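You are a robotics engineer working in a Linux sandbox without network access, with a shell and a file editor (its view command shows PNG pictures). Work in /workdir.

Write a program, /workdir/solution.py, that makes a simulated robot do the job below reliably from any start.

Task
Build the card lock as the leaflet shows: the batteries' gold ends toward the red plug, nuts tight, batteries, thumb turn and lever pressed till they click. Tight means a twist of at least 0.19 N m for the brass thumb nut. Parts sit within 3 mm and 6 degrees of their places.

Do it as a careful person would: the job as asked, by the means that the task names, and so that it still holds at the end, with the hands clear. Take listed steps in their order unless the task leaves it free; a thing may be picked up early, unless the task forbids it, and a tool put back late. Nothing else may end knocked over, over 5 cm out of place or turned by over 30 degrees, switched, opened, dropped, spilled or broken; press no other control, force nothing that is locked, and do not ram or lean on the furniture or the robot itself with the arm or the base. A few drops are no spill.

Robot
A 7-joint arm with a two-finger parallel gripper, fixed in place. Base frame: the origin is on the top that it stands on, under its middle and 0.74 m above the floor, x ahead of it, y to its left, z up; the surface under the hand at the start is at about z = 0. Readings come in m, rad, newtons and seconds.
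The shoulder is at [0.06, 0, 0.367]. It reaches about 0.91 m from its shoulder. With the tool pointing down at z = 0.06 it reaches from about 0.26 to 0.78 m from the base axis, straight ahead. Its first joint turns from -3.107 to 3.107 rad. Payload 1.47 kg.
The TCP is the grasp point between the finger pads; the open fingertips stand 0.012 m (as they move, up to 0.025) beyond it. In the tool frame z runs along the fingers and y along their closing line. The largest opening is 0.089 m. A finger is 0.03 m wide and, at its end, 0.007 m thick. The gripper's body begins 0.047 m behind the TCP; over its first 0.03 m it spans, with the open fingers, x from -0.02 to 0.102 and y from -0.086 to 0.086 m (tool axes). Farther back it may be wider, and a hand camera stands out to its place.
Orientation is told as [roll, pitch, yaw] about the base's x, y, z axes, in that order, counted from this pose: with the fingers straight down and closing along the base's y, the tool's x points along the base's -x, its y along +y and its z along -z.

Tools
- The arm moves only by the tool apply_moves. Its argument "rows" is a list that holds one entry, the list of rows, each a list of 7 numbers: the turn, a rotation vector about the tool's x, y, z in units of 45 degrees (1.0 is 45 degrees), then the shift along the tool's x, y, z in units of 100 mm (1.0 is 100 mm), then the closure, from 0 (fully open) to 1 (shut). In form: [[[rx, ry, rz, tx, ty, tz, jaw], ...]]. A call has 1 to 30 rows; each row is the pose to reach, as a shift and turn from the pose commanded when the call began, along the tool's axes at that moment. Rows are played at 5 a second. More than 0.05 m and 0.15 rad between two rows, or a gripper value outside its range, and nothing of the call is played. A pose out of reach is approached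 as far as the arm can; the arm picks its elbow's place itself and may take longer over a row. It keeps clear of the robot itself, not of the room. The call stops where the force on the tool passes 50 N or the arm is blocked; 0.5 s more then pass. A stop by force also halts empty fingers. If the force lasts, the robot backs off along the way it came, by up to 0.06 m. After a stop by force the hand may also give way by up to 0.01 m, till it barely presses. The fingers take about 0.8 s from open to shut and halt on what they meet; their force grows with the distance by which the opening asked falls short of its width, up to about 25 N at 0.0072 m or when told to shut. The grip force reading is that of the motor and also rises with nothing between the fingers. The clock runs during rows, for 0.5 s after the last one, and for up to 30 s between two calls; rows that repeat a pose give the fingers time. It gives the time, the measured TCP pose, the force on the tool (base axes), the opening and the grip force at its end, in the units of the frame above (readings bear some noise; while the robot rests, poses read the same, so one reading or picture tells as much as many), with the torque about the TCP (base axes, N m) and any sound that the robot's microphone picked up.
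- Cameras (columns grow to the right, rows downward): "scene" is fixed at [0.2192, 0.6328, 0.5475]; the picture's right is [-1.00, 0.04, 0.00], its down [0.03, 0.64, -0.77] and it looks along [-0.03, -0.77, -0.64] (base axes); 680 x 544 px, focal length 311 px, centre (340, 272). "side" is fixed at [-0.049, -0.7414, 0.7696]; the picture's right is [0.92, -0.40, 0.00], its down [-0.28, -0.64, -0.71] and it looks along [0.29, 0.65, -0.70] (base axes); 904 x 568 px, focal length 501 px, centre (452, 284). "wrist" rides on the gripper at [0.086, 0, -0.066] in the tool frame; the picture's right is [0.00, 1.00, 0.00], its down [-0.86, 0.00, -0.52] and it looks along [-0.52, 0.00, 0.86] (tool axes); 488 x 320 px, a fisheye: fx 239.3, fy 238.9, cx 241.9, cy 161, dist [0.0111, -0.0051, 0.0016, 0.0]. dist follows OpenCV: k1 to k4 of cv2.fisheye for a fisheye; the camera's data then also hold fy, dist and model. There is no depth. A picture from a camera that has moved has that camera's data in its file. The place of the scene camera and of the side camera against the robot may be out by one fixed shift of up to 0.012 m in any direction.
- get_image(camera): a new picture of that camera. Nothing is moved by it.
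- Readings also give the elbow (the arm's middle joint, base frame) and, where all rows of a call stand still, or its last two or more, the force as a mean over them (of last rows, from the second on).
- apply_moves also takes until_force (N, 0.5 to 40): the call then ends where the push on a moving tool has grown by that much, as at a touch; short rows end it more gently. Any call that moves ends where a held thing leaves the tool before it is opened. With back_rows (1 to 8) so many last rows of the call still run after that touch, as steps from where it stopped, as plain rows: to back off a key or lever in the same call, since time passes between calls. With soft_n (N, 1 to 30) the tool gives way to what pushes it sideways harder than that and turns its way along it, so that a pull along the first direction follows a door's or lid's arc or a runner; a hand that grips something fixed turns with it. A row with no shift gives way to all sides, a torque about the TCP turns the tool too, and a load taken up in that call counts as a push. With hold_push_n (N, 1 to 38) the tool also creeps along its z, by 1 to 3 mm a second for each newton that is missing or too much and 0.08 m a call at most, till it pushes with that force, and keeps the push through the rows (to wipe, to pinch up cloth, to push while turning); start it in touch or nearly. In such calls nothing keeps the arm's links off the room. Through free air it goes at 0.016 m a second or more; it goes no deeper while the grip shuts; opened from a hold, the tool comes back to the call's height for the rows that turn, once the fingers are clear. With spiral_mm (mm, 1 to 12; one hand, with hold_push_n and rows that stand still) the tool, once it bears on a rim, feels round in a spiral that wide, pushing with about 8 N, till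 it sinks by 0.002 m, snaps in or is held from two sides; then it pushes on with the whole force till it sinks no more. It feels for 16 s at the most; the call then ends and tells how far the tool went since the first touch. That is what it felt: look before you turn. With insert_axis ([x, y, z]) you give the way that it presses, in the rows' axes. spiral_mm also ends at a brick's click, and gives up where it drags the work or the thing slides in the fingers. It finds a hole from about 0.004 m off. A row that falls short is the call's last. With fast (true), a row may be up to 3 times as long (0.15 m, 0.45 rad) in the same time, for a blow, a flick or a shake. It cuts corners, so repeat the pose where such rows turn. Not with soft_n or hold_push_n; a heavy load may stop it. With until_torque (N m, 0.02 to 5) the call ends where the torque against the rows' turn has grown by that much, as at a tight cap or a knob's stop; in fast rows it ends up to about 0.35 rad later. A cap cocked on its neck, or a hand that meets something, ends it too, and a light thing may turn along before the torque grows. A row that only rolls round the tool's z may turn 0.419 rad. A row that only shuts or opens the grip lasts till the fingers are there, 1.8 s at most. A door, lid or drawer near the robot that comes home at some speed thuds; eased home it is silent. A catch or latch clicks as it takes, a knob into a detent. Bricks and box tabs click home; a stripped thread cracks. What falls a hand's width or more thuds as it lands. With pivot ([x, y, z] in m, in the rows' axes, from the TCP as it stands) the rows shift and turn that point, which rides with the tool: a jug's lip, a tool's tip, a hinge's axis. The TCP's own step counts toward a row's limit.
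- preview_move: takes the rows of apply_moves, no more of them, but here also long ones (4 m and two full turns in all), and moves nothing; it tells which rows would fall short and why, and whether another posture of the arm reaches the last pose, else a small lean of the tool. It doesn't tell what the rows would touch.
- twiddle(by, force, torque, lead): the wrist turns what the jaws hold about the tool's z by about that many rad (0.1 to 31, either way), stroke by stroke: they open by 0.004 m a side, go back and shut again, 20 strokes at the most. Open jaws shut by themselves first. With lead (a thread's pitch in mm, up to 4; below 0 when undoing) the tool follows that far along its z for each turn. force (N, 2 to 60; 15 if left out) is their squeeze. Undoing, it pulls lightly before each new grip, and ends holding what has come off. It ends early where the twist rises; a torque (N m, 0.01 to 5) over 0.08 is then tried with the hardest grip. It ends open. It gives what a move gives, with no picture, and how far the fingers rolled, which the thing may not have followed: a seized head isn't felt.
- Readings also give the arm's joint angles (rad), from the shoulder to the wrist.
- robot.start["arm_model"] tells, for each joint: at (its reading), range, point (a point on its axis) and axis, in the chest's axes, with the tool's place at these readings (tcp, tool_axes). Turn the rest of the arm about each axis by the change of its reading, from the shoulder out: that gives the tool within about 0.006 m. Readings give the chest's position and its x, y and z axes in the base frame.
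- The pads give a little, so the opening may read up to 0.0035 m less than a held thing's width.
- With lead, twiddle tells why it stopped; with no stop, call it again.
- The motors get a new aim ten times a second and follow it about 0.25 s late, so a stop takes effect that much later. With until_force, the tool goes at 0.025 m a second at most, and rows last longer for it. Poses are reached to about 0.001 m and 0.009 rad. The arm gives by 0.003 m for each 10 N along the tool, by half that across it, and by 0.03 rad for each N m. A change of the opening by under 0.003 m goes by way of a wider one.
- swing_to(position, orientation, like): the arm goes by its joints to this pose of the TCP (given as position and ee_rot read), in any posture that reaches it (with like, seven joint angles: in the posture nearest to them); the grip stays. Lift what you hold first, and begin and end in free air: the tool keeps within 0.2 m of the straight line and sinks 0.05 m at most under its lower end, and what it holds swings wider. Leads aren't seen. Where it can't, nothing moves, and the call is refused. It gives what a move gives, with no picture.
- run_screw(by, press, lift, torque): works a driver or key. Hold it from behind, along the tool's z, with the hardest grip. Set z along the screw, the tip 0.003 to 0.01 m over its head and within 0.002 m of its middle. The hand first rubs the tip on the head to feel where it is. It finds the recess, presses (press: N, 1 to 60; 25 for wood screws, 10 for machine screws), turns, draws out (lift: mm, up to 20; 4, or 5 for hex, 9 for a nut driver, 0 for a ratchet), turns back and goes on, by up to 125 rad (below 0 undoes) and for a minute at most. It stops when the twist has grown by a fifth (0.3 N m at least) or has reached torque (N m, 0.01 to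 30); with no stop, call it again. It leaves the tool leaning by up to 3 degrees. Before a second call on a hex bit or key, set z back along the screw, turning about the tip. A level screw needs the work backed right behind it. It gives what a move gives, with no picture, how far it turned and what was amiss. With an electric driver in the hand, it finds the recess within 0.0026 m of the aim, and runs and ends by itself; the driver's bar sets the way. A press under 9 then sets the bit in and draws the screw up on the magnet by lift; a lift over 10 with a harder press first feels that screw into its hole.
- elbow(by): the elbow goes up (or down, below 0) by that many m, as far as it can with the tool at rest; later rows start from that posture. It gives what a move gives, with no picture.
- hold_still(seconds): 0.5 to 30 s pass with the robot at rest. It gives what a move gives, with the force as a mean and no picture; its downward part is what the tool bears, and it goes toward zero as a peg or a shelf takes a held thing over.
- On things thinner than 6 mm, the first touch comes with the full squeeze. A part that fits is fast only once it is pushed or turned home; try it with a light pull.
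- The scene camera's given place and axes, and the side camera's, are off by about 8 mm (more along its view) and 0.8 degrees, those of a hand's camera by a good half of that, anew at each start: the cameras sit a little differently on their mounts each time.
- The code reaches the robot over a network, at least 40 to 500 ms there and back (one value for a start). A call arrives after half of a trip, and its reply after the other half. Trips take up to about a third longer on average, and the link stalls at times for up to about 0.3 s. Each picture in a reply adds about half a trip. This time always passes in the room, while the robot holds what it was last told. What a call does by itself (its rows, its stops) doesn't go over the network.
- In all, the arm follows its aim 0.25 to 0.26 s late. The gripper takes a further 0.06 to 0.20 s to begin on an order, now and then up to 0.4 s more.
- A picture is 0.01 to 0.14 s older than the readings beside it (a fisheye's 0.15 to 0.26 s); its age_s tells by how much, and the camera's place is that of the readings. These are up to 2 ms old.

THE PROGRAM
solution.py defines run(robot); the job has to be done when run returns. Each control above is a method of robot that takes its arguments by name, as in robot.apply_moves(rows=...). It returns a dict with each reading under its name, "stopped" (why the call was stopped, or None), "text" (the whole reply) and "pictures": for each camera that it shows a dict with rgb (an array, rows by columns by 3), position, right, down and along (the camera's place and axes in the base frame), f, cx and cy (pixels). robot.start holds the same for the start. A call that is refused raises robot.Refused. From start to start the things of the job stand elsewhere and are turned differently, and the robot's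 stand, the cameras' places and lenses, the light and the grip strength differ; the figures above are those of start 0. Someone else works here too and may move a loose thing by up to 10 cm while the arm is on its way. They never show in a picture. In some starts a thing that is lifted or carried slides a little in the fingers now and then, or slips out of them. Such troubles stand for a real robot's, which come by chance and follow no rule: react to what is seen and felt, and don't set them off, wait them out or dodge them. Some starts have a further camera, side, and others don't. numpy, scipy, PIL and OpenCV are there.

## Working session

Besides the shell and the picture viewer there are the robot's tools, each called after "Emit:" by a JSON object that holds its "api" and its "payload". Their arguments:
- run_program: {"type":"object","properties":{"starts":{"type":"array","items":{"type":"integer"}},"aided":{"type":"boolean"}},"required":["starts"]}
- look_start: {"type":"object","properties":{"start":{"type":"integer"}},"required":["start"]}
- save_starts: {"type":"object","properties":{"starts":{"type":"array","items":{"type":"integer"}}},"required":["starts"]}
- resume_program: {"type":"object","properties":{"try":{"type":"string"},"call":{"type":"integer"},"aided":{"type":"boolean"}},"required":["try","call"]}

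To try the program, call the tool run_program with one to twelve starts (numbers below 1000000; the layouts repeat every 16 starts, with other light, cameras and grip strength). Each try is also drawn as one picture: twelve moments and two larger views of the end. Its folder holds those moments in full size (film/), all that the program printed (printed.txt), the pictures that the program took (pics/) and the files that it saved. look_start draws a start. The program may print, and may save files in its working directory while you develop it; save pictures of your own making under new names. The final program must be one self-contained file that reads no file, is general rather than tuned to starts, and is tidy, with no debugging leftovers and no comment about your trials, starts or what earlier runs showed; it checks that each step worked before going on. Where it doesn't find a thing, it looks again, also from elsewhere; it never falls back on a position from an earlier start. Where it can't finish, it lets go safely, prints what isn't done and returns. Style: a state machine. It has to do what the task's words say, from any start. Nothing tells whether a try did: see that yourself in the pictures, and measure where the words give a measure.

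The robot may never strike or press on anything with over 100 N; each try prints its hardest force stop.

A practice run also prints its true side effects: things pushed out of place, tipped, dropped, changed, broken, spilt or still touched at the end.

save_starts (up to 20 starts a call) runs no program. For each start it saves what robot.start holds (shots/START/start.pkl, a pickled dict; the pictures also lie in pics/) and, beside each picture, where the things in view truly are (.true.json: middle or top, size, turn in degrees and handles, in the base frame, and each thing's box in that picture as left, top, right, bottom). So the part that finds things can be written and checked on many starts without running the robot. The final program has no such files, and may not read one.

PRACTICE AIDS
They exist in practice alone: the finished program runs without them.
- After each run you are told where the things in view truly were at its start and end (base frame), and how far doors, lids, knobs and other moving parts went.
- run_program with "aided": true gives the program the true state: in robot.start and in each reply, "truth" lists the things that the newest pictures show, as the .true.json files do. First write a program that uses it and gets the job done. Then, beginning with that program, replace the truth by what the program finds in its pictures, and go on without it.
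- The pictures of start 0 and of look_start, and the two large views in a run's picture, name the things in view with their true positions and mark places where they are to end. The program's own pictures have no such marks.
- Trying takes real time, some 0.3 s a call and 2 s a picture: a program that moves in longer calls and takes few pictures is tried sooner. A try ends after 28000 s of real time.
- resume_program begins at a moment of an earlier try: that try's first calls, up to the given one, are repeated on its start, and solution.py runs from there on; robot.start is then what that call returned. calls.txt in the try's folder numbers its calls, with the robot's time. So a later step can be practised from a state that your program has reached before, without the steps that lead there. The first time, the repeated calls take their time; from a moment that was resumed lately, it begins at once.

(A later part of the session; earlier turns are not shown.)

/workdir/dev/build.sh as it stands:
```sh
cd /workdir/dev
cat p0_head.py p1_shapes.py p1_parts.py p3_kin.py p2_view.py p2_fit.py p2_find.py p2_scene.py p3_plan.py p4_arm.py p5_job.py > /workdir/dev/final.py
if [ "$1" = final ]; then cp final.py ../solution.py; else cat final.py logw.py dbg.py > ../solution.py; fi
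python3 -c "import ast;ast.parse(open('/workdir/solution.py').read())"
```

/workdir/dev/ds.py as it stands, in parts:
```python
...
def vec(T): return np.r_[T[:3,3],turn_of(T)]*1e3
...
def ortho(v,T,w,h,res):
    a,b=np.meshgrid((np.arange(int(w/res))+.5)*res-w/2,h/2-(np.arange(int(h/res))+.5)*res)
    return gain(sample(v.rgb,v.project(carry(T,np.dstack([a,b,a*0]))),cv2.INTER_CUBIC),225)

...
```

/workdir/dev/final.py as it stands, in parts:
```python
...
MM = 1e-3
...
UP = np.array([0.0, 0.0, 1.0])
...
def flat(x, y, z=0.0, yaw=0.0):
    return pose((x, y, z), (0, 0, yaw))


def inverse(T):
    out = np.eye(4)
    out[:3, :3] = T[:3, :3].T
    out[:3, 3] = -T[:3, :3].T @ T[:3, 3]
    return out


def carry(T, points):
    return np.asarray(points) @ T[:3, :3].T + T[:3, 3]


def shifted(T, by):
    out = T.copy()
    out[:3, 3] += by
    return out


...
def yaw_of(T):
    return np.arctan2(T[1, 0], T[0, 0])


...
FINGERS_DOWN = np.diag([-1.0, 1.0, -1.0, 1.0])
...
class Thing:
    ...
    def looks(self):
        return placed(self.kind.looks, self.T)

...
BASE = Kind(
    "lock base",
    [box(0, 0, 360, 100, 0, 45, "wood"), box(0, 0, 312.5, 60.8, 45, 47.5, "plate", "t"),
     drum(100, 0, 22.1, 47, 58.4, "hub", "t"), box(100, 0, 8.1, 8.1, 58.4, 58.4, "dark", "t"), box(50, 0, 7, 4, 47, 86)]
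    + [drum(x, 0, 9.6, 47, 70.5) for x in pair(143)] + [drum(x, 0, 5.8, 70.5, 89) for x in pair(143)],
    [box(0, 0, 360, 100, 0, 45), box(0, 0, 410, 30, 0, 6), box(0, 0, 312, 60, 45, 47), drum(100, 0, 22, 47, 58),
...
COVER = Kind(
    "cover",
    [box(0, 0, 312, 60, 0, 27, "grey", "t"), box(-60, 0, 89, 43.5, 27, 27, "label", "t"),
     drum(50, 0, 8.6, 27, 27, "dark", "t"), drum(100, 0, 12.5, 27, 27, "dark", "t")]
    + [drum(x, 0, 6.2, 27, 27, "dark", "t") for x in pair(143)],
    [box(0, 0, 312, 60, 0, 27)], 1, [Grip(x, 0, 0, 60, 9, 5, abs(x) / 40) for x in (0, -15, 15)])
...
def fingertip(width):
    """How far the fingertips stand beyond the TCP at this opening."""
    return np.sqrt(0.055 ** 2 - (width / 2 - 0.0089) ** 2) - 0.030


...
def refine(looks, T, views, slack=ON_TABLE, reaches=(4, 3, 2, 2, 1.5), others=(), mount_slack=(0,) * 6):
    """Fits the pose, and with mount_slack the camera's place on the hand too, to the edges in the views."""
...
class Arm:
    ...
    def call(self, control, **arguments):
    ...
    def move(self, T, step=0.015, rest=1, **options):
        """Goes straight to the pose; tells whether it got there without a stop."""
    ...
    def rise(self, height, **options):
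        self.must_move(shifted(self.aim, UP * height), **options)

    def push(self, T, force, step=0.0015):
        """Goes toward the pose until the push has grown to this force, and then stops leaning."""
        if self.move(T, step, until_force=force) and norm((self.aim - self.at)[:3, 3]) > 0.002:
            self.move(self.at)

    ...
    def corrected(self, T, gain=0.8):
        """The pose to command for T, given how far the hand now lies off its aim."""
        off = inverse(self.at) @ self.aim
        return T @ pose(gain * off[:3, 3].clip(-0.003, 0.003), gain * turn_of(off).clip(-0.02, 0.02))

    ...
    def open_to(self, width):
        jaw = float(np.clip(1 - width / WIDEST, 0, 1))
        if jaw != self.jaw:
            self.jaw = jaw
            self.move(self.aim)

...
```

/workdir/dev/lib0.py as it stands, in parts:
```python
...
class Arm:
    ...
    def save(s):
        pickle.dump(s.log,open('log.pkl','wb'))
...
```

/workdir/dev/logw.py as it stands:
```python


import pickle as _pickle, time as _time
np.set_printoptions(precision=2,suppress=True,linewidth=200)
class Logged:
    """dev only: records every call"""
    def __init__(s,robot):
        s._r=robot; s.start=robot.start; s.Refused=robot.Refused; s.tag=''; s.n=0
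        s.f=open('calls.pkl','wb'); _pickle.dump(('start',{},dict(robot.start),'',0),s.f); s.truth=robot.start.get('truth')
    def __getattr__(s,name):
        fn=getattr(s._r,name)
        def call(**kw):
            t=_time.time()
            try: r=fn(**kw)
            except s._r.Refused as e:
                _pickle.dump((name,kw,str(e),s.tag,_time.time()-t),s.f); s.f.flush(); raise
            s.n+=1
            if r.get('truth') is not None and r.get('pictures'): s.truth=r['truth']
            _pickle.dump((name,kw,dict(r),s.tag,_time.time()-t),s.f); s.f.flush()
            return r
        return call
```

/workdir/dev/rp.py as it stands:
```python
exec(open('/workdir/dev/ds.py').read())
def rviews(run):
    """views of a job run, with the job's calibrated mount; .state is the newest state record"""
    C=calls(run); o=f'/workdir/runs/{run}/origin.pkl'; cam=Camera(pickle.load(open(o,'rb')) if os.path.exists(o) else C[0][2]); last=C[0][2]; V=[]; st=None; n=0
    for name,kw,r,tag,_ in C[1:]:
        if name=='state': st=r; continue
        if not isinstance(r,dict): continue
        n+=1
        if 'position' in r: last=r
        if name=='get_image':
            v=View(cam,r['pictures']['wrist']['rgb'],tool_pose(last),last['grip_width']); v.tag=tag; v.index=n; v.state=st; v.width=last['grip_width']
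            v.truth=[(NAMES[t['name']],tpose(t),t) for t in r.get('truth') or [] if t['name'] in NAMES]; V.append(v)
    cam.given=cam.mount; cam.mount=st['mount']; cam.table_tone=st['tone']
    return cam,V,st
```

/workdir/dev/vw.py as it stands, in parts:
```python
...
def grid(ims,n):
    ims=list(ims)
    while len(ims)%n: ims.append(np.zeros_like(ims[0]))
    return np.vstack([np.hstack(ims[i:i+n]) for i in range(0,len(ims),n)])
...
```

```bash
cd /workdir/runs; for s in 64 70 72 74; do echo == $s; sed -n '/ insert cover/,/ verify cover/p' 026_start$s/log.txt | cut -c1-100 | sed 's/^ *#[0-9]* t[0-9]* //;s/w[0-9.]* //' | awk '{printf "%s | ", $0} END{print ""}' | sed 's/\. /,/g; s/  */ /g'; done
```

```text
== 64
#452 insert cover t760 r693 | z129.4 F[ 1, 0,-4.] d[-0.7 0.3 52.3] r[ 2, 4,-1.] | z124.0 F[-0,-1,-2.] d[-0.1 -0, 46.8] r[-3,-5, 1.] | z82.8 F[ 0,-0,-3.] d[0.4 0, 5.7] r[2,0,1.] | z77.3 F[ 0,-0,-3.] d[0.3 1, 0.2] r[4,2,3.] TOUCH | #456 centre cover t772 r701 | z78.7 F[ 0, 1,-2.] d[ 0.2 -1, 1.5] r[-7,-2,-1.] | z79.7 F[ 2, 0,-3.] d[ 0.5 -1.1 2.5] r[-7,-2, 1.] TOUCH | z77.9 F[ 0,-0,-3.] d[-0.4 0.2 0.8] r[ 5,-0,-6.] | z78.4 F[ 1,-1,-2.] d[-1.8 0.3 1.3] r[ 5,-0,-6.] TOUCH | z78.6 F[ 0,-0,-4.] d[-0.1 0.5 1.5] r[-4, 2, 1.] | z78.4 F[-0, 0,-3.] d[-1.1 1.1 1.3] r[-2, 2, 1.] TOUCH | z78.3 F[ 0, 1,-3.] d[ 0.5 -0.5 1.2] r[-2, 2, 1.] | z78.6 F[ 0, 0,-3.] d[ 0.7 -0.8 1.4] r[ 4,-5, 1.] TOUCH | z78.4 F[-0,-1,-2.] d[-0.3 -0.6 1.2] r[-3,-2, 1.] | z79.1 F[-0,-0,-2.] d[-0.2 0.7 1.9] r[-2,-2, 1.] | z78.7 F[-2, 0,-3.] d[-0.3 0.4 1.5] r[-3,-2, 1.] | z78.7 F[ 1, 0,-3.] d[-0.2 0.4 1.5] r[-3,-2, 1.] | z78.7 F[-1, 0,-3.] d[-0.2 0.4 1.5] r[-3,-2, 1.] | z78.6 F[ 0,-0,-4.] d[-1.3 0.1 1.4] r[-3,-2, 1.] | z78.9 F[-0, 0,-2.] d[-1.1 0.6 1.7] r[-3,-2, 1.] | z79.5 F[ 0,-1,-3.] d[-0.1 -0.6 2.3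] r[-3,-2, 1.] | z79.0 F[-1, 1,-2.] d[-1.1 0.4 1.8] r[-3,-2, 1.] | z79.0 F[ 0,-0,-4.] d[-1.1 0.4 1.8] r[-3,-2, 1.] | z78.9 F[ 1,-1,-3.] d[ 0.3 -0.2 1.7] r[-2,-2, 1.] | z79.2 F[-1,-1,-2.] d[-0.9 -0.5 2,] r[-3,-2, 1.] | z78.7 F[ 0,-0,-2.] d[-0.5 0.3 1.5] r[-3,-2, 1.] | #477 release cover t798 r721 | z78.8 F[0,0,0.] d[0.1 1, 1.6] r[-2,-2, 1.] | z88.7 F[0,1,0.] | z129.0 F[ 0,-0,-1.] | #480 verify cover t802 r723 | 
== 70
#481 insert cover t806 r761 | z128.8 F[ 0, 0,-3.] d[-0.6 -1.2 51.7] r[-2, 2,-1.] | z125.5 F[ 0, 0,-2.] d[ 0.6 0.9 48.4] r[ 7,-2,-1.] | z86.9 F[-1,-1,-3.] d[-0.4 0.7 9.8] r[-3, 8, 1.] TOUCH | z76.9 F[ 1,-1,-3.] d[ 0.8 -0.3 -0.2] r[ -4,-46, 3.] stopped in row 6: it sa | #485 centre cover t822 r773 | z79.2 F[ 0, 1,-1.] d[0.5 0.2 2.1] r[ 5,-5, 2.] | z79.1 F[ 0, 2,-2.] d[ 0.5 -0.2 2,] r[ 3,-5, 2.] TOUCH | z79.0 F[-0,-1, 0.] d[0.1 0, 1.9] r[ 0,-2, 3.] | z77.8 F[ 0,-0,-0.] d[-1.7 0.6 0.7] r[-0,-0, 1.] TOUCH | z78.4 F[-0, 1,-1.] d[ 0.2 -0.6 1.3] r[-0, 5, 1.] | z78.2 F[ 0,-0,-2.] d[ 0.5 -0.1 1.1] r[-0, 5, 3.] TOUCH | z77.6 F[-0, 0,-2.] d[-0.4 0.1 0.5] r[-4,-2,-6.] | z78.7 F[ 1, 1,-3.] d[ 0.4 -1, 1.6] r[-4,-2,-1.] TOUCH | z77.7 F[ 0, 0,-2.] d[-0.5 -0.5 0.6] r[-3,-2,-5.] | z77.7 F[-0, 0,-3.] d[-0.4 -0.4 0.6] r[-3,-2,-5.] | z77.8 F[ 1, 0,-3.] d[-0.4 -0.4 0.7] r[-3,-2,-5.] | z77.9 F[-0, 0,-3.] d[-1.4 0, 0.8] r[-4,-2,-6.] | z78.0 F[ 0, 0,-2.] d[-1.4 0, 0.9] r[-4,-2,-6.] | z77.5 F[ 0,-0,-2.] d[-0.1 0.3 0.4] r[-4,-2,-4.] | z77.5 F[ 1, 0,-3.] d[-0.7 -0.6 0.4] r[-4,-2,-4.] | z77.5 F[ 0, 0,-4.] d[-0.7 -0.6 0.4] r[-4,-2,-4.] | z77.8 F[ 0,-1,-3.] d[-0.1 0.2 0.7] r[-3,-1,-6.] | z77.8 F[ 0,-1,-3.] d[-0.2 0.2 0.7] r[-3,-1,-6.] | z78.0 F[ 0, 0,-3.] d[-0.6 -0.6 0.9] r[-3,-2,-3.] | z78.0 F[ 1,-0,-4.] d[-0.6 -0.6 0.9] r[-3,-2,-3.] | z77.3 F[ 0,-1,-2.] d[-0.7 -0.5 0.2] r[-3,-2,-3.] | #506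 release cover t849 r795 | z77.4 F[0,0,0.] d[-0.7 -0.4 0.3] r[ 0, 5,-3.] | z88.2 F[ 0, 0,-1.] | z128.3 F[-1,-0, 0.] | #509 verify cover t853 r797 | 
== 72
#473 insert cover t862 r790 | z126.9 F[ 0, 1,-3.] d[-0.4 -0.6 51,] r[-3,-4,-5.] | z124.1 F[ 1,-0,-3.] d[-0.1 0.2 48.2] r[-2, 4, 4.] | z82.1 F[ 0, 0,-2.] d[ 0.5 -0.5 6.2] r[ 2,-2,-3.] | z77.1 F[ 0,-0,-1.] d[ 1.6 -0.1 1.2] r[ 1,-9,-5.] TOUCH | #477 centre cover t875 r799 | z78.9 F[ 1,-2,-3.] d[-0.3 0, 3,] r[2,5,4.] | z79.2 F[ 0, 0,-4.] d[ 2, -0.2 3.3] r[2,5,0.] TOUCH | z78.3 F[-0,-0,-2.] d[0.3 0.7 2.4] r[2,3,0.] | z78.3 F[ 0,-0,-2.] d[-0.1 0.3 2.4] r[2,3,0.] TOUCH | z78.5 F[ 0,-0,-3.] d[-0.1 -0.4 2.6] r[-1,-4, 0.] | z78.8 F[-1,-1,-3.] d[0.6 1.2 2.9] r[-1,-4, 0.] TOUCH | z78.2 F[-0,-2,-2.] d[-0.1 -0.7 2.3] r[2,3,0.] | z78.5 F[-1,-0,-3.] d[-0.2 -1.1 2.6] r[-0, 5, 0.] TOUCH | z78.8 F[ 1,-2,-3.] d[-0.1 0.4 2.9] r[-2,-3, 0.] | z78.8 F[-0,-1,-2.] d[-0.1 0.3 2.9] r[-2,-3, 0.] | z79.2 F[ 0,-0,-2.] d[ 1.6 -0.8 3.3] r[-2,-3, 0.] | z78.1 F[ 1,-1,-3.] d[ 0.6 -0.4 2.2] r[-2,-3, 0.] | z78.2 F[ 0,-0,-2.] d[0.6 0.7 2.3] r[-2,-3, 0.] | z78.2 F[-0, 0,-2.] d[0.6 0.7 2.3] r[-2,-3, 0.] | z78.4 F[-0, 0,-2.] d[ 0.2 -0.5 2.5] r[-2,-3, 0.] | z78.7 F[-0,-0,-2.] d[ 1.2 -0.8 2.8] r[-2,-3, 0.] | z78.7 F[ 0,-1,-2.] d[ 1.1 -0.8 2.8] r[-2,-3, 0.] | z78.7 F[ 0,-0,-3.] d[1.5 0, 2.8] r[-2,-3, 0.] | z78.7 F[ 0, 0,-2.] d[1.5 0, 2.8] r[-2,-3, 0.] | z78.8 F[ 0,-0,-2.] d[0.4 0.3 2.9] r[-2,-3, 0.] | z78.8 F[-0, 0,-3.] d[0.4 0.4 2.9] r[-2,-3, 0.] | z77.9 F[-0, 1,-3.] d[1.8 1.2 2,] r[-2,-3, 0.] | z78.2 F[-1, 0,-3.] d[1.4 0, 2.3] r[-2,-3, 0.] | z78.3 F[-0,-0,-2.] d[0.3 0.2 2.4] r[-2,-3, 0.] | z78.3 F[ 0, 1,-2.] d[0.4 0.3 2.4] r[-2,-3, 0.] | z78.3 F[ 0, 0,-3.] d[0.4 0.2 2.4] r[-2,-3, 0.] | z78.5 F[ 0, 0,-2.] d[ 1.4 -0.2 2.6] r[-2,-3, 0.] | z78.6 F[-0, 0,-2.] d[ 1,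 -1.1 2.7] r[-2,-3, 0.] | #505 release cover t916 r831 | z78.6 F[-0, 0, 0.] d[ 1, -1.1 2.7] r[-2,-3, 0.] | z88.2 F[-1, 0, 1.] | z127.8 F[ 1, 0,-1.] | #508 verify cover t920 r833 | 
== 74
#481 insert cover t767 r725 | z128.7 F[ 0,-0,-3.] d[-0.9 0.2 52,] r[ 0,-2, 1.] | z124.5 F[ 0, 0,-3.] d[ 0.4 0.6 47.8] r[ 0,-2, 1.] | z94.1 F[-0, 0,-2.] d[ 0.9 -0.5 17.4] r[ 0,-2, 1.] TOUCH | z75.9 F[ 1,-2,-3.] d[-0.6 -0.4 -0.8] r[ -4,-13, 4.] stopped in row 6: it sa | #485 centre cover t784 r739 | z77.3 F[-0,-0,-3.] d[-0.4 0.6 0.6] r[-2,-3, 3.] | z77.3 F[ 0, 1,-3.] d[ 1.5 -0.4 0.6] r[-2,-3, 3.] TOUCH | z77.7 F[-0, 0,-2.] d[-0.6 0.1 1,] r[-2,-3, 3.] | z77.4 F[-1,-0,-3.] d[-0.6 0.6 0.7] r[ 1,-4,-0.] TOUCH | z77.9 F[-0,-0,-2.] d[ 0.1 -0.5 1.2] r[3,0,1.] | z77.6 F[ 0, 1,-2.] d[0, 1.2 0.9] r[ 2, 4,-2.] TOUCH | z77.0 F[-0,-1,-2.] d[-0, 0.1 0.3] r[2,2,1.] | z77.8 F[ 2,-0,-4.] d[ 0.1 -0.9 1.1] r[ 2, 7,-2.] TOUCH | z76.5 F[ 1,-0,-2.] d[ 0.2 -0.4 -0.2] r[ 0,-2, 1.] | z76.5 F[ 1, 0,-3.] d[ 0.2 -0.4 -0.2] r[ 2,-2, 1.] | z76.5 F[ 1, 0,-3.] d[ 0.2 -0.4 -0.2] r[ 2,-2, 1.] | z76.6 F[-1, 0,-2.] d[ 0.4 0.2 -0.1] r[ 0,-1, 7.] | z76.7 F[-1, 0,-2.] d[0.4 0.3 0,] r[ 0,-2, 5.] | z76.7 F[ 0, 0,-3.] d[0.4 0.4 0,] r[ 0,-2, 5.] | z76.8 F[ 1, 1,-2.] d[ 0.5 -0.5 0.1] r[ 2,-2, 3.] | z76.7 F[ 1,-1,-3.] d[ 0.4 -0.6 0,] r[ 2,-2, 2.] | z76.9 F[ 1,-0,-3.] d[ 0.2 -0, 0.2] r[ 0,-2, 7.] | z77.1 F[-0, 0,-2.] d[0.2 0.1 0.4] r[ 0,-2, 7.] | z76.5 F[ 1,-0,-3.] d[ 0.3 0.1 -0.2] r[ 0,-2, 7.] | z76.5 F[ 0, 0,-3.] d[ 0.3 0.1 -0.2] r[ 0,-2, 7.] | z76.5 F[ 1, 0,-3.] d[ 0.2 -0.8 -0.2] r[ 2,-4, 1.] | z76.7 F[-0,-1,-3.] d[0.5 0.2 0,] r[ 0,-2, 7.] | z76.9 F[-1,-1,-3.] d[0.4 0.1 0.2] r[ 0,-2, 7.] | z76.5 F[ 1,-1,-3.] d[ 0.5 -0.6 -0.2] r[ 2,-2, 3.] | z76.7 F[ 0, 0,-3.] d[ 0.7 -0.4 0,] r[ 2,-4, 5.] | #510 release cover t815 r763 | z76.7 F[ 0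,-0, 0.] d[ 0.7 -0.3 0,] r[ 2,-4, 5.] | z86.9 F[-0, 0, 0.] | z126.0 F[ 0,-1,-0.] | #513 verify cover t819 r765 | 
```

```bash
cd /workdir/runs; for r in 017 018 019 021 022 023; do echo == $r; cut -c1-130 ${r}_start55/log.txt | sed 's/^ *#[0-9]* t[0-9]* //;s/w\([0-9]*\)\.[0-9]* /w\1 /;s/\. /,/g; s/  */ /g' | grep -n -B1 "heard\|^[A-Za-z]" | grep -v '^--' | head -24 | awk '{printf "%s | ", $0} END{print ""}'; done | cut -c1-1500
```

```text
== 017
1:z132.3 F[ 0,-1,-0.] w10 d[-0.2 1.5 17.1] r[-0,-2,-4.]  | 2:hover meanF [0.11, -0.11, 0.06] None [([0.275, -0.199, 0.061], -90.0, 0, [0.047, 0.074]), ([0.275, -0.249, 0.105], 89.0, 0, [0.091 | 3:z115.9 F[ 2,-1,-1.] w10 d[0.5 1.7 0.7] r[ 2,-2,-4.] TOUCH {'heard': 'snap'} | 4:touch meanF [0.78, -0.57, -0.71] None [([0.275, -0.199, 0.061], -90.0, 0, [0.047, 0.074]), ([0.275, -0.249, 0.089], 89.0, 0, [0.07 | 5:z115.8 F[-0, 0, 2.] w10 d[0.5 1.6 0.6] r[-0,-2,-4.]  | 6:z115.8 F[1,1,5.] w10 d[0.5 1.7 0.6] r[ 2,-2,-4.]  | 7:z115.7 F[-2, 3, 9.] w10 d[0.5 1.6 0.5] r[-0,-2,-4.]  | 8:z115.7 F[-1, 3,10.] w10 d[0.5 1.7 0.5] r[ 2,-2,-4.]  | 9:z115.6 F[-5, 4,15.] w10 d[0.5 1.6 0.4] r[-0,-2,-4.]  | 10:z115.6 F[-5, 5,16.] w10 d[0.5 1.6 0.4] r[-0,-2,-4.]  | 11:z115.5 F[-5, 5,19.] w10 d[0.5 1.6 0.3] r[-0,-2,-4.]  | 12:pressed meanF [-4.93, 5.94, 19.71] None [([0.275, -0.199, 0.061], -90.0, 0, [0.047, 0.074]), ([0.275, -0.249, 0.088], 89.0, 0, [0. | 13:z115.5 F[-4, 5,18.] w10 d[0.5 1.6 0.3] r[-0,-2,-4.]  | 14:z115.5 F[-4, 4,14.] w10 d[0.4 1.6 0.3] r[-0,-2,-4.]  | 15:z115.5 F[-2, 3,11.] w10 d[0.4 1.6 0.3] r[-0,-2,-4.]  | 16:z115.5 F[-0, 1, 8.] w10 d[0.4 1.6 0.3] r[-0,-2,-4.]  | 17:z115.5 F[0,0,4.] w10 d[0.5 1.7 0.3] r[ 2,-4,-4.]  | 18:z115.5 F[ 3,-1, 2.] w10 d[0.5 1.6 0.3] r[ 2,-4,-4.]  | 19:z115.5 F[ 1,-0, 1.] w10 d[0.4 1.6 0.3] r[-0,-2,-4.]  | 20:z115.5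 F[ 0,-1,-3.] w10 d[0.4 1.6 0.3] r[-0,-2,-4.]  | 21:z117.9 F[ 2,-2, 0.] w10 d[0.9 1.4 2.7] r[ 3,-5,-4.] {'heard': 'pop'} | 22:z118.2 F[ 3,-2,-2.]
== 018
1:hover t743 z132.4 meanF [0.16, -0.04, -0.18] None [([0.276, -0.249, 0.105], 89.0, 0, [0.091, 0.119])] | 2:z116.5 F[-1,-0, 2.] w10 d[0.4 1.7 1.3] r[-0,-2,-4.] TOUCH  | 3:push3.0 t749 z116.5 meanF [-0.2, 0.21, 0.91] None [([0.276, -0.249, 0.089], 89.0, 0, [0.075, 0.103])] | 4:open t752 z116.3 meanF [0.07, 0.13, 0.23] None [([0.276, -0.249, 0.089], 90.0, 0, [0.075, 0.103])] | 5:shut t755 z116.3 meanF [-0.11, -0.51, -0.08] None [([0.275, -0.25, 0.089], 90.0, 1, [0.075, 0.103])] | 6- pull [(0.3, 0.0), (-1.0, 0.9), (-0.8, 0.9), (-0.5, 1.7), (0.1, 2.6)] | 7:z115.4 F[ 0,-0,-0.] w11 d[0.5 2.1 0.2] r[-1,-2, 1.] TOUCH {'heard': 'snap'} | 8:push10.0 t768 z115.4 meanF [-1.64, 1.08, 0.91] None [([0.276, -0.249, 0.088], 90.0, 0, [0.074, 0.103])] | 9:z115.4 F[-0,-1, 0.] w20 d[1.7 2.4 0.2] r[-1,-0, 1.] {'heard': 'pop'} | 10:open t771 z115.4 meanF [-0.03, -0.03, -0.03] None [([0.276, -0.25, 0.088], 90.0, 0, [0.074, 0.102])] | 11:z115.4 F[2,2,0.] w11 d[0.5 2.8 0.2] r[-2,-0, 3.] {'heard': 'snap'} | 12:shut t774 z115.4 meanF [1.6, 2.38, 0.32] None [([0.275, -0.249, 0.088], 90.0, 0, [0.074, 0.102])] | 13:z117.1 F[ 2, 2,-0.] w11 d[1.1 3, 1.9] r[-0, 0, 1.] {'heard': 'pop'} | 14- pull [(-0.7, 0.0), (-0.1, 1.7), (-0.8, 1.7), (-0.5, 1.7), (-0.8, 2.7)] | 15:z114.4 F[1,0,1.] w10 d[ 0.2 3, -0.8] r[2,5,1.] TOUCH {'heard': 'snap'} | 16:push25.0 t789 z114.4 meanF [2.01, 1.49, 0.9] None [([0.275, -0.249, 0.088], 90.0, 0, [0.074, 0.102])] | 17:z114.4 F[-0, 1, 0.] w20 d[ 1.1 2.7 -0.8] r[2,5,3.] {'heard': 'pop
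== 019
1:push (0, 0, -25) [ 277.5 -249.4 114.2] [-5.4 6.3 20.4] snap [0.275, -0.249] 89.0 [0.074, 0.102] | 2:open pop | 3:shut snap | 25- (0, 0, -1.5) [ 277.7 -249.6 113.9] [-5.6 5.2 20.3] [0.275, -0.249] 89.0 [0.074, 0.102] | 26:open pop | 
== 021
1:base [ 275.98 -200.02 0, ] -1.5708939467647147 | 
== 022
1:base [ 275.98 -200.02 0, ] -1.5708939467647147 | 2:up aim [0,0,2.] at [0.07 0.35 1.9 ] [4,2,5.] F [ 0, 0.1 -2.6] [0.0, -0.01, 0.01] [([0.276, -0.2, 0.062], -90.0)] | 3:ax1 0.5 aim [0, 0.5 2,] at [0.07 0.35 1.9 ] [4,2,5.] F [ 0.2 0, -2.5] [-0.03, 0.01, 0.01] [([0.276, -0.2, 0.062], -90.0)] | 4:ax1 1 aim [0,1,2.] at [-0.39 0.98 2.1 ] [ 2, 4,-2.] F [ 0.2 -1.5 -2.7] [-0.01, -0.03, -0.22] [([0.277, -0.2, 0.063], -90.0)] | 5:ax1 1.5 aim [0, 1.5 2,] at [0.27 1.18 1, ] [ 2, 2,-2.] F [-0.5 -2.7 -1.9] [-0.06, 0.03, -0.17] [([0.277, -0.2, 0.062], -90.0) | 6:ax1 2 aim [0,2,2.] at [0.27 1.18 0.9 ] [ 2, 2,-2.] F [-0.2 -3, -2.1] [-0.06, 0.01, -0.21] [([0.277, -0.2, 0.062], -90.0)] | 7:ax1 2.5 aim [0, 2.5 2,] at [0.17 1.12 0.8 ] [ 0, 2,-2.] F [ 0.4 -5.5 -2.1] [-0.17, 0.04, -0.15] [([0.277, -0.2, 0.062], -90.0) | 8:ax1 3 aim [0,3,2.] at [0.11 1.12 0.7 ] [ 0, 4,-2.] F [ 0.1 -5.3 -2.4] [-0.24, 0.03, -0.22] [([0.277, -0.2, 0.061], -90.0)] | 9:ax1 1.5 aim [0, 1.5 2,] at [0.28 1.18 1.5 ] [ 2, 5,-2.] F [-0.1 -2.7 -2.9] [-0.01, -0.02, -0.21] [([0.277, -0.2, 0.062], -90.0 | 10:ax1 0 aim [0,0,2.] at [0.31 1.08 1.9 ] [2,4,0.] F [ 0.4 -1, -2.7] [0.02, -0.02, -0.11] [([0.277, -0.201, 0.062], -90.0)] | 11:ax1 -0.5 aim [ 0, -0.5 2,] at [ 0.64 -0.25 1.9 ] [4,3,3.] F [ 0.1 0.2 -2.6] [0.01, 0.02, -0.05] [([0.276, -0.201, 0.062], - | 12:ax1 -1 aim [ 0,-1, 2.] at [ 0.64 -0.25 1.9 ] [4,3,3.] F [-0.1 0.6 -2.7] [-0.02, 0.0, -0.07] [([0.276, -0.201, 0.063], -90.0) | 13:ax1 -1.5 aim [ 0, -1.5 2,] at [ 0.64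 -0.25 1
== 023
1:z77.8 F[ 1, 0,-2.] w59 d[1, 0.3 0.6] r[2,3,5.] TOUCH  | 2:probe aim [1, 0.3 0.6] at [1.04 0.29 0.6 ] [2,3,5.] F [-0.3 0.6 -2.5] stopped in row 7: the force on | 3:z79.4 F[-0,-1,-2.] w59 d[-1.2 0.9 2.2] r[-2,-4, 0.] TOUCH  | 4:probe aim [-1.2 0.9 2.2] at [-1.25 0.86 2.2 ] [-2,-4, 0.] F [ 0.8 -0.4 -1.6] stopped in row 8: the force on | 5:z78.7 F[-1,-1,-3.] w59 d[0, 1.3 1.5] r[ 3, 4,-2.] TOUCH  | 6:probe aim [0, 1.3 1.5] at [0.01 1.31 1.5 ] [ 3, 4,-2.] F [ 0.6 -0.6 -2.8] stopped in row 8: the force on | 7:z78.9 F[ 1, 0,-3.] w59 d[ 0.9 -1, 1.7] r[ 2,-5,-2.] TOUCH  | 8:probe aim [ 0.9 -1, 1.7] at [ 0.88 -1.02 1.7 ] [ 2,-5,-2.] F [-0.4 1.2 -2.8] stopped in row 7: the force on | 9:z78.2 F[ 1, 0,-2.] w59 d[ 1,-0, 1.] r[-5,-0, 5.] TOUCH  | 10:probe aim [ 1,-0, 1.] at [ 1.03 -0.02 1, ] [-5,-0, 5.] F [-0, 0.7 -1.9] stopped in row 9: the force on | 11:z79.9 F[-0,-0,-2.] w59 d[-1.4 0.1 2.7] r[ 2, 4,-2.] TOUCH  | 12:probe aim [-1.4 0.1 2.7] at [-1.39 0.08 2.7 ] [ 2, 4,-2.] F [ 0.4 -0.5 -2.4] stopped in row 7: the force on | 13:z77.4 F[-1,-0,-3.] w59 d[0.3 1.4 0.2] r[ 3, 4,-2.] TOUCH  | 14:probe aim [0.3 1.4 0.2] at [0.31 1.41 0.2 ] [ 3, 4,-2.] F [ 0.2 -0.6 -2.8] stopped in row 6: the force on | 15:z79.7 F[ 1, 1,-3.] w59 d[ 0.4 -1.1 2.5] r[-2,-5,-2.] TOUCH  | 16:probe aim [ 0.4 -1.1 2.5] at [ 0.38 -1.14 2.5 ] [-2,-5,-2.] F [-0.7 1.3 -3,] stopped in row 6: the force on | 17:plain aim [0, 0, 1.5] at [-0.15 0.16 0.4 ] [-2,-4,-2.] F [-0.7 -0.5 -1.6]  | 18:plain aim [ 0.1 -0.1 2.3] at [-0.03 0
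```

```bash
cd /workdir/dev; cat > t64.py <<'E'
exec(open('/workdir/dev/rp.py').read())
ims=[]
for s in (64,70,72,74,76,65):
    cam,V,st=rviews(f'026_start{s}'); B=st['base']
    v=[v for v in V if v.tag[:2]==('verify','cover')][-1]
    print(s,(carry(inverse(B),v.eye)*1e3).round())
    for x in (0.05,0.1,0.143,-0.143): ims.append(ortho(v,B@flat(x,0,0.074),0.03,0.03,0.0002))
save('a',grid(ims,8))
E
python3 t64.py
```

```text
64 [102.  -3. 196.]
70 [ 82.  -3. 190.]
72 [-82.   2. 192.]
74 [ 83.   1. 190.]
76 [-89.  -0. 199.]
65 [ 88.   2. 196.]
```

View /workdir/v/a.png

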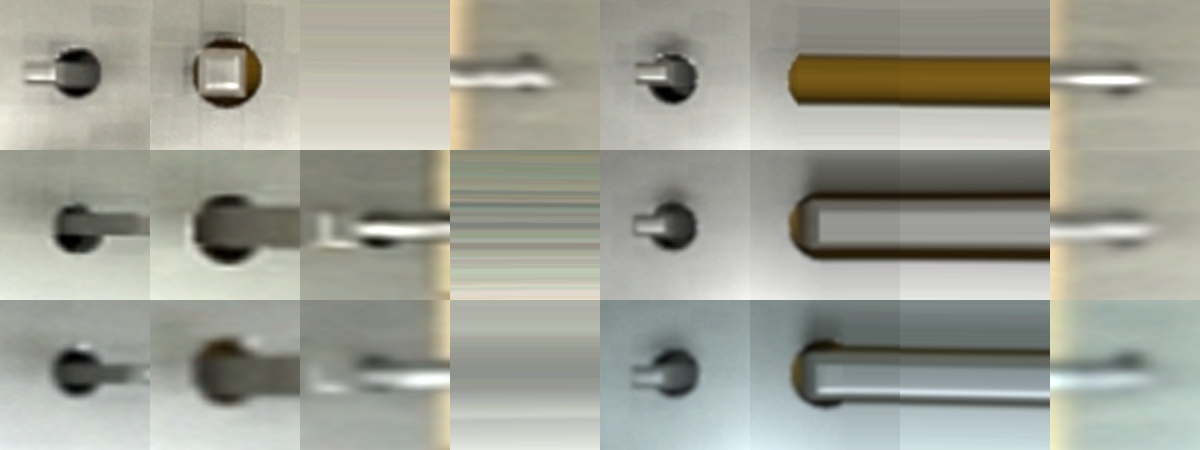

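```bash
cd /workdir/dev; echo "026_start70 612 insert" > resume.txt; cat > exp.py <<'E'
arm=job.arm; B=job.scene.base.T; robot.tag=('exp','',0)
heard=[]
n0=arm.note
def nn(r):
    n0(r)
    if r.get('heard'): heard.append(str(r['heard']))
arm.note=nn
def rep(s):
    tr={t['name']:t for t in robot.get_image(camera='wrist').get('truth') or []}
    f=lambda n:(carry(inverse(B),tr[n]['centre'])[:2]*1e3).round(1) if n in tr else None
    print(s,heard,'hand',(carry(inverse(job.target),arm.at[:3,3])*1e3).round(1),'F',(B[:3,:3].T@arm.force).round(),'w%.1f'%(arm.width*1e3),'th',f('thumb turn'),'cov',f('lock cover')); heard.clear()
T=job.target@inverse(job.held)
arm.move(arm.corrected(shifted(T,UP*0.016)),0.003); arm.push(arm.corrected(shifted(T,-UP*0.002)),5.0); rep('in')
H=arm.aim.copy()
arm.call('hold_still',seconds=3); rep('wait')
for w in (0.0055,0.009,0.0125,0.017): arm.open_to(w); rep('open%.1f'%(w*1e3))
for w in (0.0125,0.009,0.0055,0.0): arm.open_to(w); rep('shut%.1f'%(w*1e3))
for d in ((0,-2,0),(0,2,0),(2,0,0),(-2,0,0),(0,0,-4)):
    arm.move(shifted(H,B[:3,:3]@np.array(d)*MM)); rep(f'lean{d}')
    arm.open_to(0.019); rep(' open'); arm.move(H); arm.open_to(0); rep(' shut')
arm.open_to(0.02); rep('open'); arm.rise(0.05); arm.open_to(0)
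P=job.target@flat(0,-0.03-0.02,-0.008+fingertip(0),yaw_of(job.grasp.hold@FINGERS_DOWN))@FINGERS_DOWN
arm.move(shifted(P,UP*0.06)); arm.move(P,until_force=5.0); rep('beside')
for F in (5,12,25):
    arm.push(shifted(P,B[:3,1]*0.012),F,0.001); rep(f'push{F}'); arm.move(P)
arm.rise(0.06); arm.open_to(0.025); arm.move(shifted(H,UP*0.05)); arm.move(H,0.004,until_force=5.0); arm.open_to(0); rep('shut'); arm.open_to(0.02); rep('open')
E
bash build.sh
```

```text
(no output)
```

Emit:
{"api": "resume_program", "payload": {"try": "026_start70", "call": 612, "aided": true}}

```text
start 70: the program ran to its end; ended at 1416 s after 82 calls; force stops 0; side effects: none; picture: runs/027_start70/film.png
truly, at the start (base frame, m): square spindle middle [0.236, -0.41, 0.027], turned -90.0 degrees; brass cam middle [0.312, -0.37, 0.006], turned -63.0 degrees; motor unit middle [0.298, -0.474, 0.009], turned 107.0 degrees; reader board middle [0.385, 0.348, 0.007], turned 52.0 degrees; battery holder middle [0.183, 0.053, 0.009], turned 81.0 degrees; lock cover middle [0.386, -0.16, 0.014], turned -94.0 degrees; blue battery middle [0.505, 0.046, 0.007], turned -5.0 degrees; blue battery middle [0.446, 0.144, 0.007], turned 76.0 degrees; blue battery middle [0.183, 0.288, 0.007], turned 74.0 degrees; blue battery middle [0.272, 0.218, 0.007], turned 20.0 degrees; brass thumb nut middle [0.479, 0.275, 0.007], turned 113.0 degrees; brass thumb nut middle [0.135, -0.246, 0.007], turned -100.0 degrees; thumb turn middle [0.437, -0.555, 0.014], turned -101.0 degrees; lever handle middle [0.065, -0.35, 0.02], turned 22.0 degrees; leaflet middle [0.578, -0.245, 0.133], turned -86.0 degrees
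truly, at the end (base frame, m): square spindle middle [0.276, -0.25, 0.07], turned -90.0 degrees; brass cam middle [0.276, -0.251, 0.064], turned -90.0 degrees; motor unit middle [0.277, -0.2, 0.056], turned 90.0 degrees; reader board middle [0.275, -0.159, 0.059], turned -90.0 degrees; battery holder middle [0.276, -0.076, 0.056], turned -90.0 degrees; lock cover middle [0.276, -0.15, 0.06], turned -90.0 degrees; blue battery middle [0.291, -0.049, 0.058], turned -89.0 degrees; blue battery middle [0.47, -0.087, 0.007], turned 91.0 degrees; blue battery middle [0.261, -0.104, 0.058], turned -89.0 degrees; blue battery middle [0.291, -0.104, 0.058], turned -90.0 degrees; brass thumb nut middle [0.276, -0.007, 0.081], turned 69.0 degrees; brass thumb nut middle [0.276, -0.293, 0.081], turned -110.0 degrees; thumb turn middle [0.276, -0.2, 0.088], turned -90.0 degrees; lever handle middle [0.065, -0.35, 0.02], turned 22.0 degrees; leaflet middle [0.584, -0.263, 0.133], turned -87.0 degrees
0 [] hand [-0.1 -0.7 42.4] F [-1. -0.  0.] w10.9 th [49.9  0.1] cov [-0.1  0. ]
open12.5 [] hand [-0.1 -0.7 42.3] F [-1. -0. -0.] w11.9 th [49.9  0.1] cov [-0.1  0. ]
open17.0 [] hand [-0.1 -0.7 42.3] F [ 0. -0.  0.] w17.3 th [49.9  0.1] cov [-0.1  0. ]
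shut12.5 [] hand [-0.  -0.7 42.2] F [-0.  0.  0.] w11.9 th [49.9  0.1] cov [-0.1  0. ]
shut9.0 [] hand [-0.1 -0.7 42.2] F [0. 0. 1.] w10.8 th [49.9  0.1] cov [-0.1  0. ]
shut5.5 [] hand [-0.1 -0.7 42.2] F [-1.  0.  0.] w10.8 th [49.9  0.1] cov [-0.1  0. ]
shut0.0 [] hand [-0.1 -0.7 42.2] F [-0.  0. -1.] w10.8 th [49.9  0.1] cov [-0.1  0. ]
lean(0, -2, 0) ['pop'] hand [-0.8  0.7 43.7] F [-1.  4.  1.] w10.8 th [51.  -0.9] cov [-0.1  0. ]
 open [] hand [-0.6  0.6 43.5] F [-0. -0. -0.] w19.1 th [49.9  0.1] cov [-0.1  0. ]
 shut [] hand [ 0.3  1.9 42.7] F [-0. -0.  1.] w11.1 th [49.9  0.1] cov [-0.1  0. ]
lean(0, 2, 0) [] hand [ 0.2  1.1 42.6] F [ 0. -4.  0.] w11.1 th [49.9  1.1] cov [-0.1  0. ]
 open [] hand [ 1.  -0.1 42.4] F [-1. -0. -0.] w19.4 th [49.9  0.1] cov [-0.1  0. ]
 shut [] hand [ 0.5  1.  42.4] F [-2.  0. -0.] w11.3 th [49.9  1.1] cov [-0.1  0. ]
lean(2, 0, 0) [] hand [-0.8  1.5 42.5] F [-3. -0.  1.] w11.3 th [50.9  0.1] cov [-0.1  0. ]
 open [] hand [-2.   1.  42.3] F [-0. -0.  0.] w19.3 th [50.9  0.1] cov [-0.1  0. ]
 shut [] hand [-0.5  1.3 42.2] F [1. 0. 1.] w10.7 th [50.9  0.1] cov [-0.1  0. ]
lean(-2, 0, 0) [] hand [ 0.4  1.1 42.9] F [ 1. -0.  0.] w10.7 th [48.9  0.1] cov [-0.1  0. ]
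 open [] hand [ 0.9  1.6 43.4] F [-0. -0.  0.] w19.1 th [49.9  0.1] cov [-0.1  0. ]
 shut [] hand [-0.8  1.2 42.6] F [-0.  0. -1.] w11.3 th [50.9  0.1] cov [-0.1  0. ]
lean(0, 0, -4) ['snap'] hand [-0.5  1.1 41.4] F [-3. -1.  8.] w11.3 th [49.9  0.1] cov [-0.1  0. ]
 open [] hand [-0.5  1.1 41.3] F [-0. -0. -0.] w19.0 th [49.9  0.1] cov [-0.1  0. ]
 shut [] hand [-0.3  0.9 43.1] F [ 0. -0.  0.] w11.5 th [49.9  0.1] cov [-0.1  0. ]
open [] hand [-0.2  0.9 43.1] F [ 0. -0.  0.] w19.8 th [49.9  0.1] cov [-0.1  0. ]
beside [] hand [  0.7 -48.2  16.2] F [ 0.  0. -0.] w0.0 th [49.9  0.1] cov [-0.1  0. ]
push5 [] hand [  0.6 -60.3  16.4] F [-1.  0. -0.] w0.0 th [49.9  0.1] cov [-0.1  0. ]
push12 [] hand [  1.7 -56.8  16.6] F [0. 0. 0.] w0.0 th [49.9  0.1] cov [-0.1  0. ]
push25 [] hand [  0.5 -60.4  16.1] F [-0.  0. -0.] w0.0 th [49.9  0.1] cov [-0.1  0. ]
shut [] hand [-0.2  1.5 42.6] F [ 2. -0.  1.] w10.7 th [49.9  0.1] cov [-0.1  0. ]
open [] hand [-0.2  1.6 42.5] F [-0.  0.  0.] w20.1 th [49.9  0.1] cov [-0.1  0. ]
```

```bash
cd /workdir/dev
cat > exp.py <<'E'
arm=job.arm; B=job.scene.base.T; robot.tag=('exp','',0)
heard=[]
n0=arm.note
def nn(r):
    n0(r)
    if r.get('heard'): heard.append(str(r['heard']))
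arm.note=nn
def rep(s):
    tr={t['name']:t for t in robot.get_image(camera='wrist').get('truth') or []}
    f=lambda n:(carry(inverse(B),tr[n]['centre'])[:2]*1e3).round() if n in tr else None
    print(s,heard,'hand',(carry(inverse(B@flat(.05,0,.074)),arm.at[:3,3])*1e3).round(1),'F',(B[:3,:3].T@arm.force).round(),'th',f('thumb turn'),'cov',f('lock cover')); heard.clear()
T=job.target@inverse(job.held)
arm.move(arm.corrected(shifted(T,UP*0.016)),0.003); arm.push(arm.corrected(shifted(T,-UP*0.002)),5.0)
H=arm.aim.copy(); arm.open_to(0.02); rep('open')
def shove(side,Fs):
    arm.rise(0.05); arm.open_to(0)
    P=H.copy(); P[:3,3]=carry(B,(0.05,side*0.055,0.066+fingertip(0)))
    arm.move(shifted(P,UP*0.07)); arm.move(P,until_force=5.0)
    for F in Fs:
        arm.push(shifted(P,-side*B[:3,1]*0.018),F,0.001); rep(f'push{side} {F}'); arm.move(P)
    arm.rise(0.07); arm.open_to(0.025); arm.move(shifted(H,UP*0.05)); arm.move(H,0.004,until_force=5.0); arm.open_to(0); rep('shut')
    arm.push(shifted(arm.aim,-UP*0.008),10.0,0.001); rep('press'); arm.open_to(0.02); rep('open')
shove(-1,(5,12,25,38)); shove(1,(12,38))
E
bash build.sh
```

```text
(no output)
```

Emit:
{"api": "resume_program", "payload": {"try": "026_start70", "call": 612, "aided": true}}

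```text
start 70: the program ran to its end; ended at 1415 s after 54 calls; force stops 0; side effects: none; picture: runs/028_start70/film.png
truly, at the start (base frame, m): square spindle middle [0.236, -0.41, 0.027], turned -90.0 degrees; brass cam middle [0.312, -0.37, 0.006], turned -63.0 degrees; motor unit middle [0.298, -0.474, 0.009], turned 107.0 degrees; reader board middle [0.385, 0.348, 0.007], turned 52.0 degrees; battery holder middle [0.183, 0.053, 0.009], turned 81.0 degrees; lock cover middle [0.386, -0.16, 0.014], turned -94.0 degrees; blue battery middle [0.505, 0.046, 0.007], turned -5.0 degrees; blue battery middle [0.446, 0.144, 0.007], turned 76.0 degrees; blue battery middle [0.183, 0.288, 0.007], turned 74.0 degrees; blue battery middle [0.272, 0.218, 0.007], turned 20.0 degrees; brass thumb nut middle [0.479, 0.275, 0.007], turned 113.0 degrees; brass thumb nut middle [0.135, -0.246, 0.007], turned -100.0 degrees; thumb turn middle [0.437, -0.555, 0.014], turned -101.0 degrees; lever handle middle [0.065, -0.35, 0.02], turned 22.0 degrees; leaflet middle [0.578, -0.245, 0.133], turned -86.0 degrees
truly, at the end (base frame, m): square spindle middle [0.276, -0.25, 0.07], turned -90.0 degrees; lock cover middle [0.276, -0.15, 0.06], turned -90.0 degrees; blue battery middle [0.47, -0.087, 0.007], turned 91.0 degrees; brass thumb nut middle [0.276, -0.007, 0.081], turned 69.0 degrees; brass thumb nut middle [0.276, -0.293, 0.081], turned -110.0 degrees; thumb turn middle [0.276, -0.2, 0.088], turned -90.0 degrees; lever handle middle [0.065, -0.35, 0.02], turned 22.0 degrees; leaflet middle [0.584, -0.263, 0.133], turned -87.0 degrees
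open ['snap'] hand [ 0.1  0.5 42.2] F [ 0. -1. -0.] th [50.  0.] cov [-0.  0.]
push-1 5 [] hand [ -0.5 -44.7  17. ] F [ 1. -1. -0.] th [50.  0.] cov [-0.  0.]
push-1 12 [] hand [  0.2 -44.5  16.5] F [ 1. -1.  0.] th [50.  0.] cov [-0.  0.]
push-1 25 [] hand [ -3.5 -44.8  15.3] F [-1. -1. -0.] th [50.  0.] cov [-0.  0.]
push-1 38 [] hand [ -1.4 -44.8  16. ] F [ 1. -1. -0.] th [50.  0.] cov [-0.  0.]
shut ['pop'] hand [-0.9  0.3 43.2] F [0. 0. 0.] th [49.  0.] cov [-0.  0.]
press ['snap'] hand [ 0.1  0.5 43.2] F [ 0. -0. -0.] th [50.  0.] cov [-0.  0.]
open [] hand [-1.3  0.1 43.2] F [-0.  1. -0.] th [50.  0.] cov [-0.  0.]
push1 12 [] hand [-2.1 45.3 16.3] F [1. 1. 0.] th [50.  0.] cov [-0.  0.]
push1 38 [] hand [ 0.8 45.5 17.3] F [0. 0. 0.] th [50.  0.] cov [-0.  0.]
shut ['pop'] hand [ 0.3  1.  42. ] F [-0.  1.  0.] th [51.  0.] cov [-0.  0.]
press ['snap'] hand [ 0.   1.1 42.1] F [-0.  0. -0.] th [50.  0.] cov [-0.  0.]
open [] hand [ 0.   1.  42.1] F [ 0. -1.  0.] th [50.  0.] cov [-0.  0.]
```

```bash
cd /workdir/dev; rm exp.py; cat > t65.py <<'E'
exec(open('/workdir/dev/rp.py').read())
for s,res in ((64,'pop'),(70,'pop'),(72,'pop'),(73,'pop'),(75,'pop'),(74,'ok'),(76,'ok'),(65,'ok')):
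    cam,V,st=rviews(f'026_start{s}'); B=st['base']; out=[]
    vs=[v for v in V if v.tag[0]=='record' and v.tag[2]==14]
    b=refine(BASE.looks,B,vs,(.002,.002,0,0,0,.02),(3,2,1.5,1.5)).T
    for left in (4,3,2):
        vs=[v for v in V if v.tag[0]=='record' and v.tag[2]==left]
        f=refine(COVER.looks[:2],B@flat(0,0,.047),vs,(.002,.002,0,0,0,.02),(3,2,1.5,1.5))
        out.append(vec(inverse(b)@f.T@flat(.05,0))[[0,1,5]]-[50,0,0])
    print(s,res,*out)
E
python3 t65.py
```

```text
64 pop [ 0.79  0.61 -0.83] [-0.98 -0.05 -3.27] [-1.04  0.08 -3.51]
70 pop [-0.04 -0.78 -3.49] [-0.12 -0.94 -4.15] [-0.28 -0.82 -4.05]
72 pop [-0.11 -0.91 -1.8 ] [ 0.04 -0.77 -0.71] [-0.03 -0.94 -1.31]
73 pop [-1.14  0.37 -1.42] [-0.94  0.51 -0.4 ] [-1.13  0.59  0.07]
75 pop [ 0.33  0.33 -1.64] [-1.05 -0.27  1.32] [-1.02 -0.58  0.26]
74 ok [-0.13 -0.05  3.34] [-0.06 -0.13  2.33] [-0.16  0.22  2.34]
76 ok [ 0.19  0.45 -0.05] [0.2  0.46 0.11] [ 0.24  0.44 -0.91]
65 ok [ 0.69  0.87 -3.03] [ 0.7   0.66 -3.74] [ 0.65  0.75 -2.91]
```

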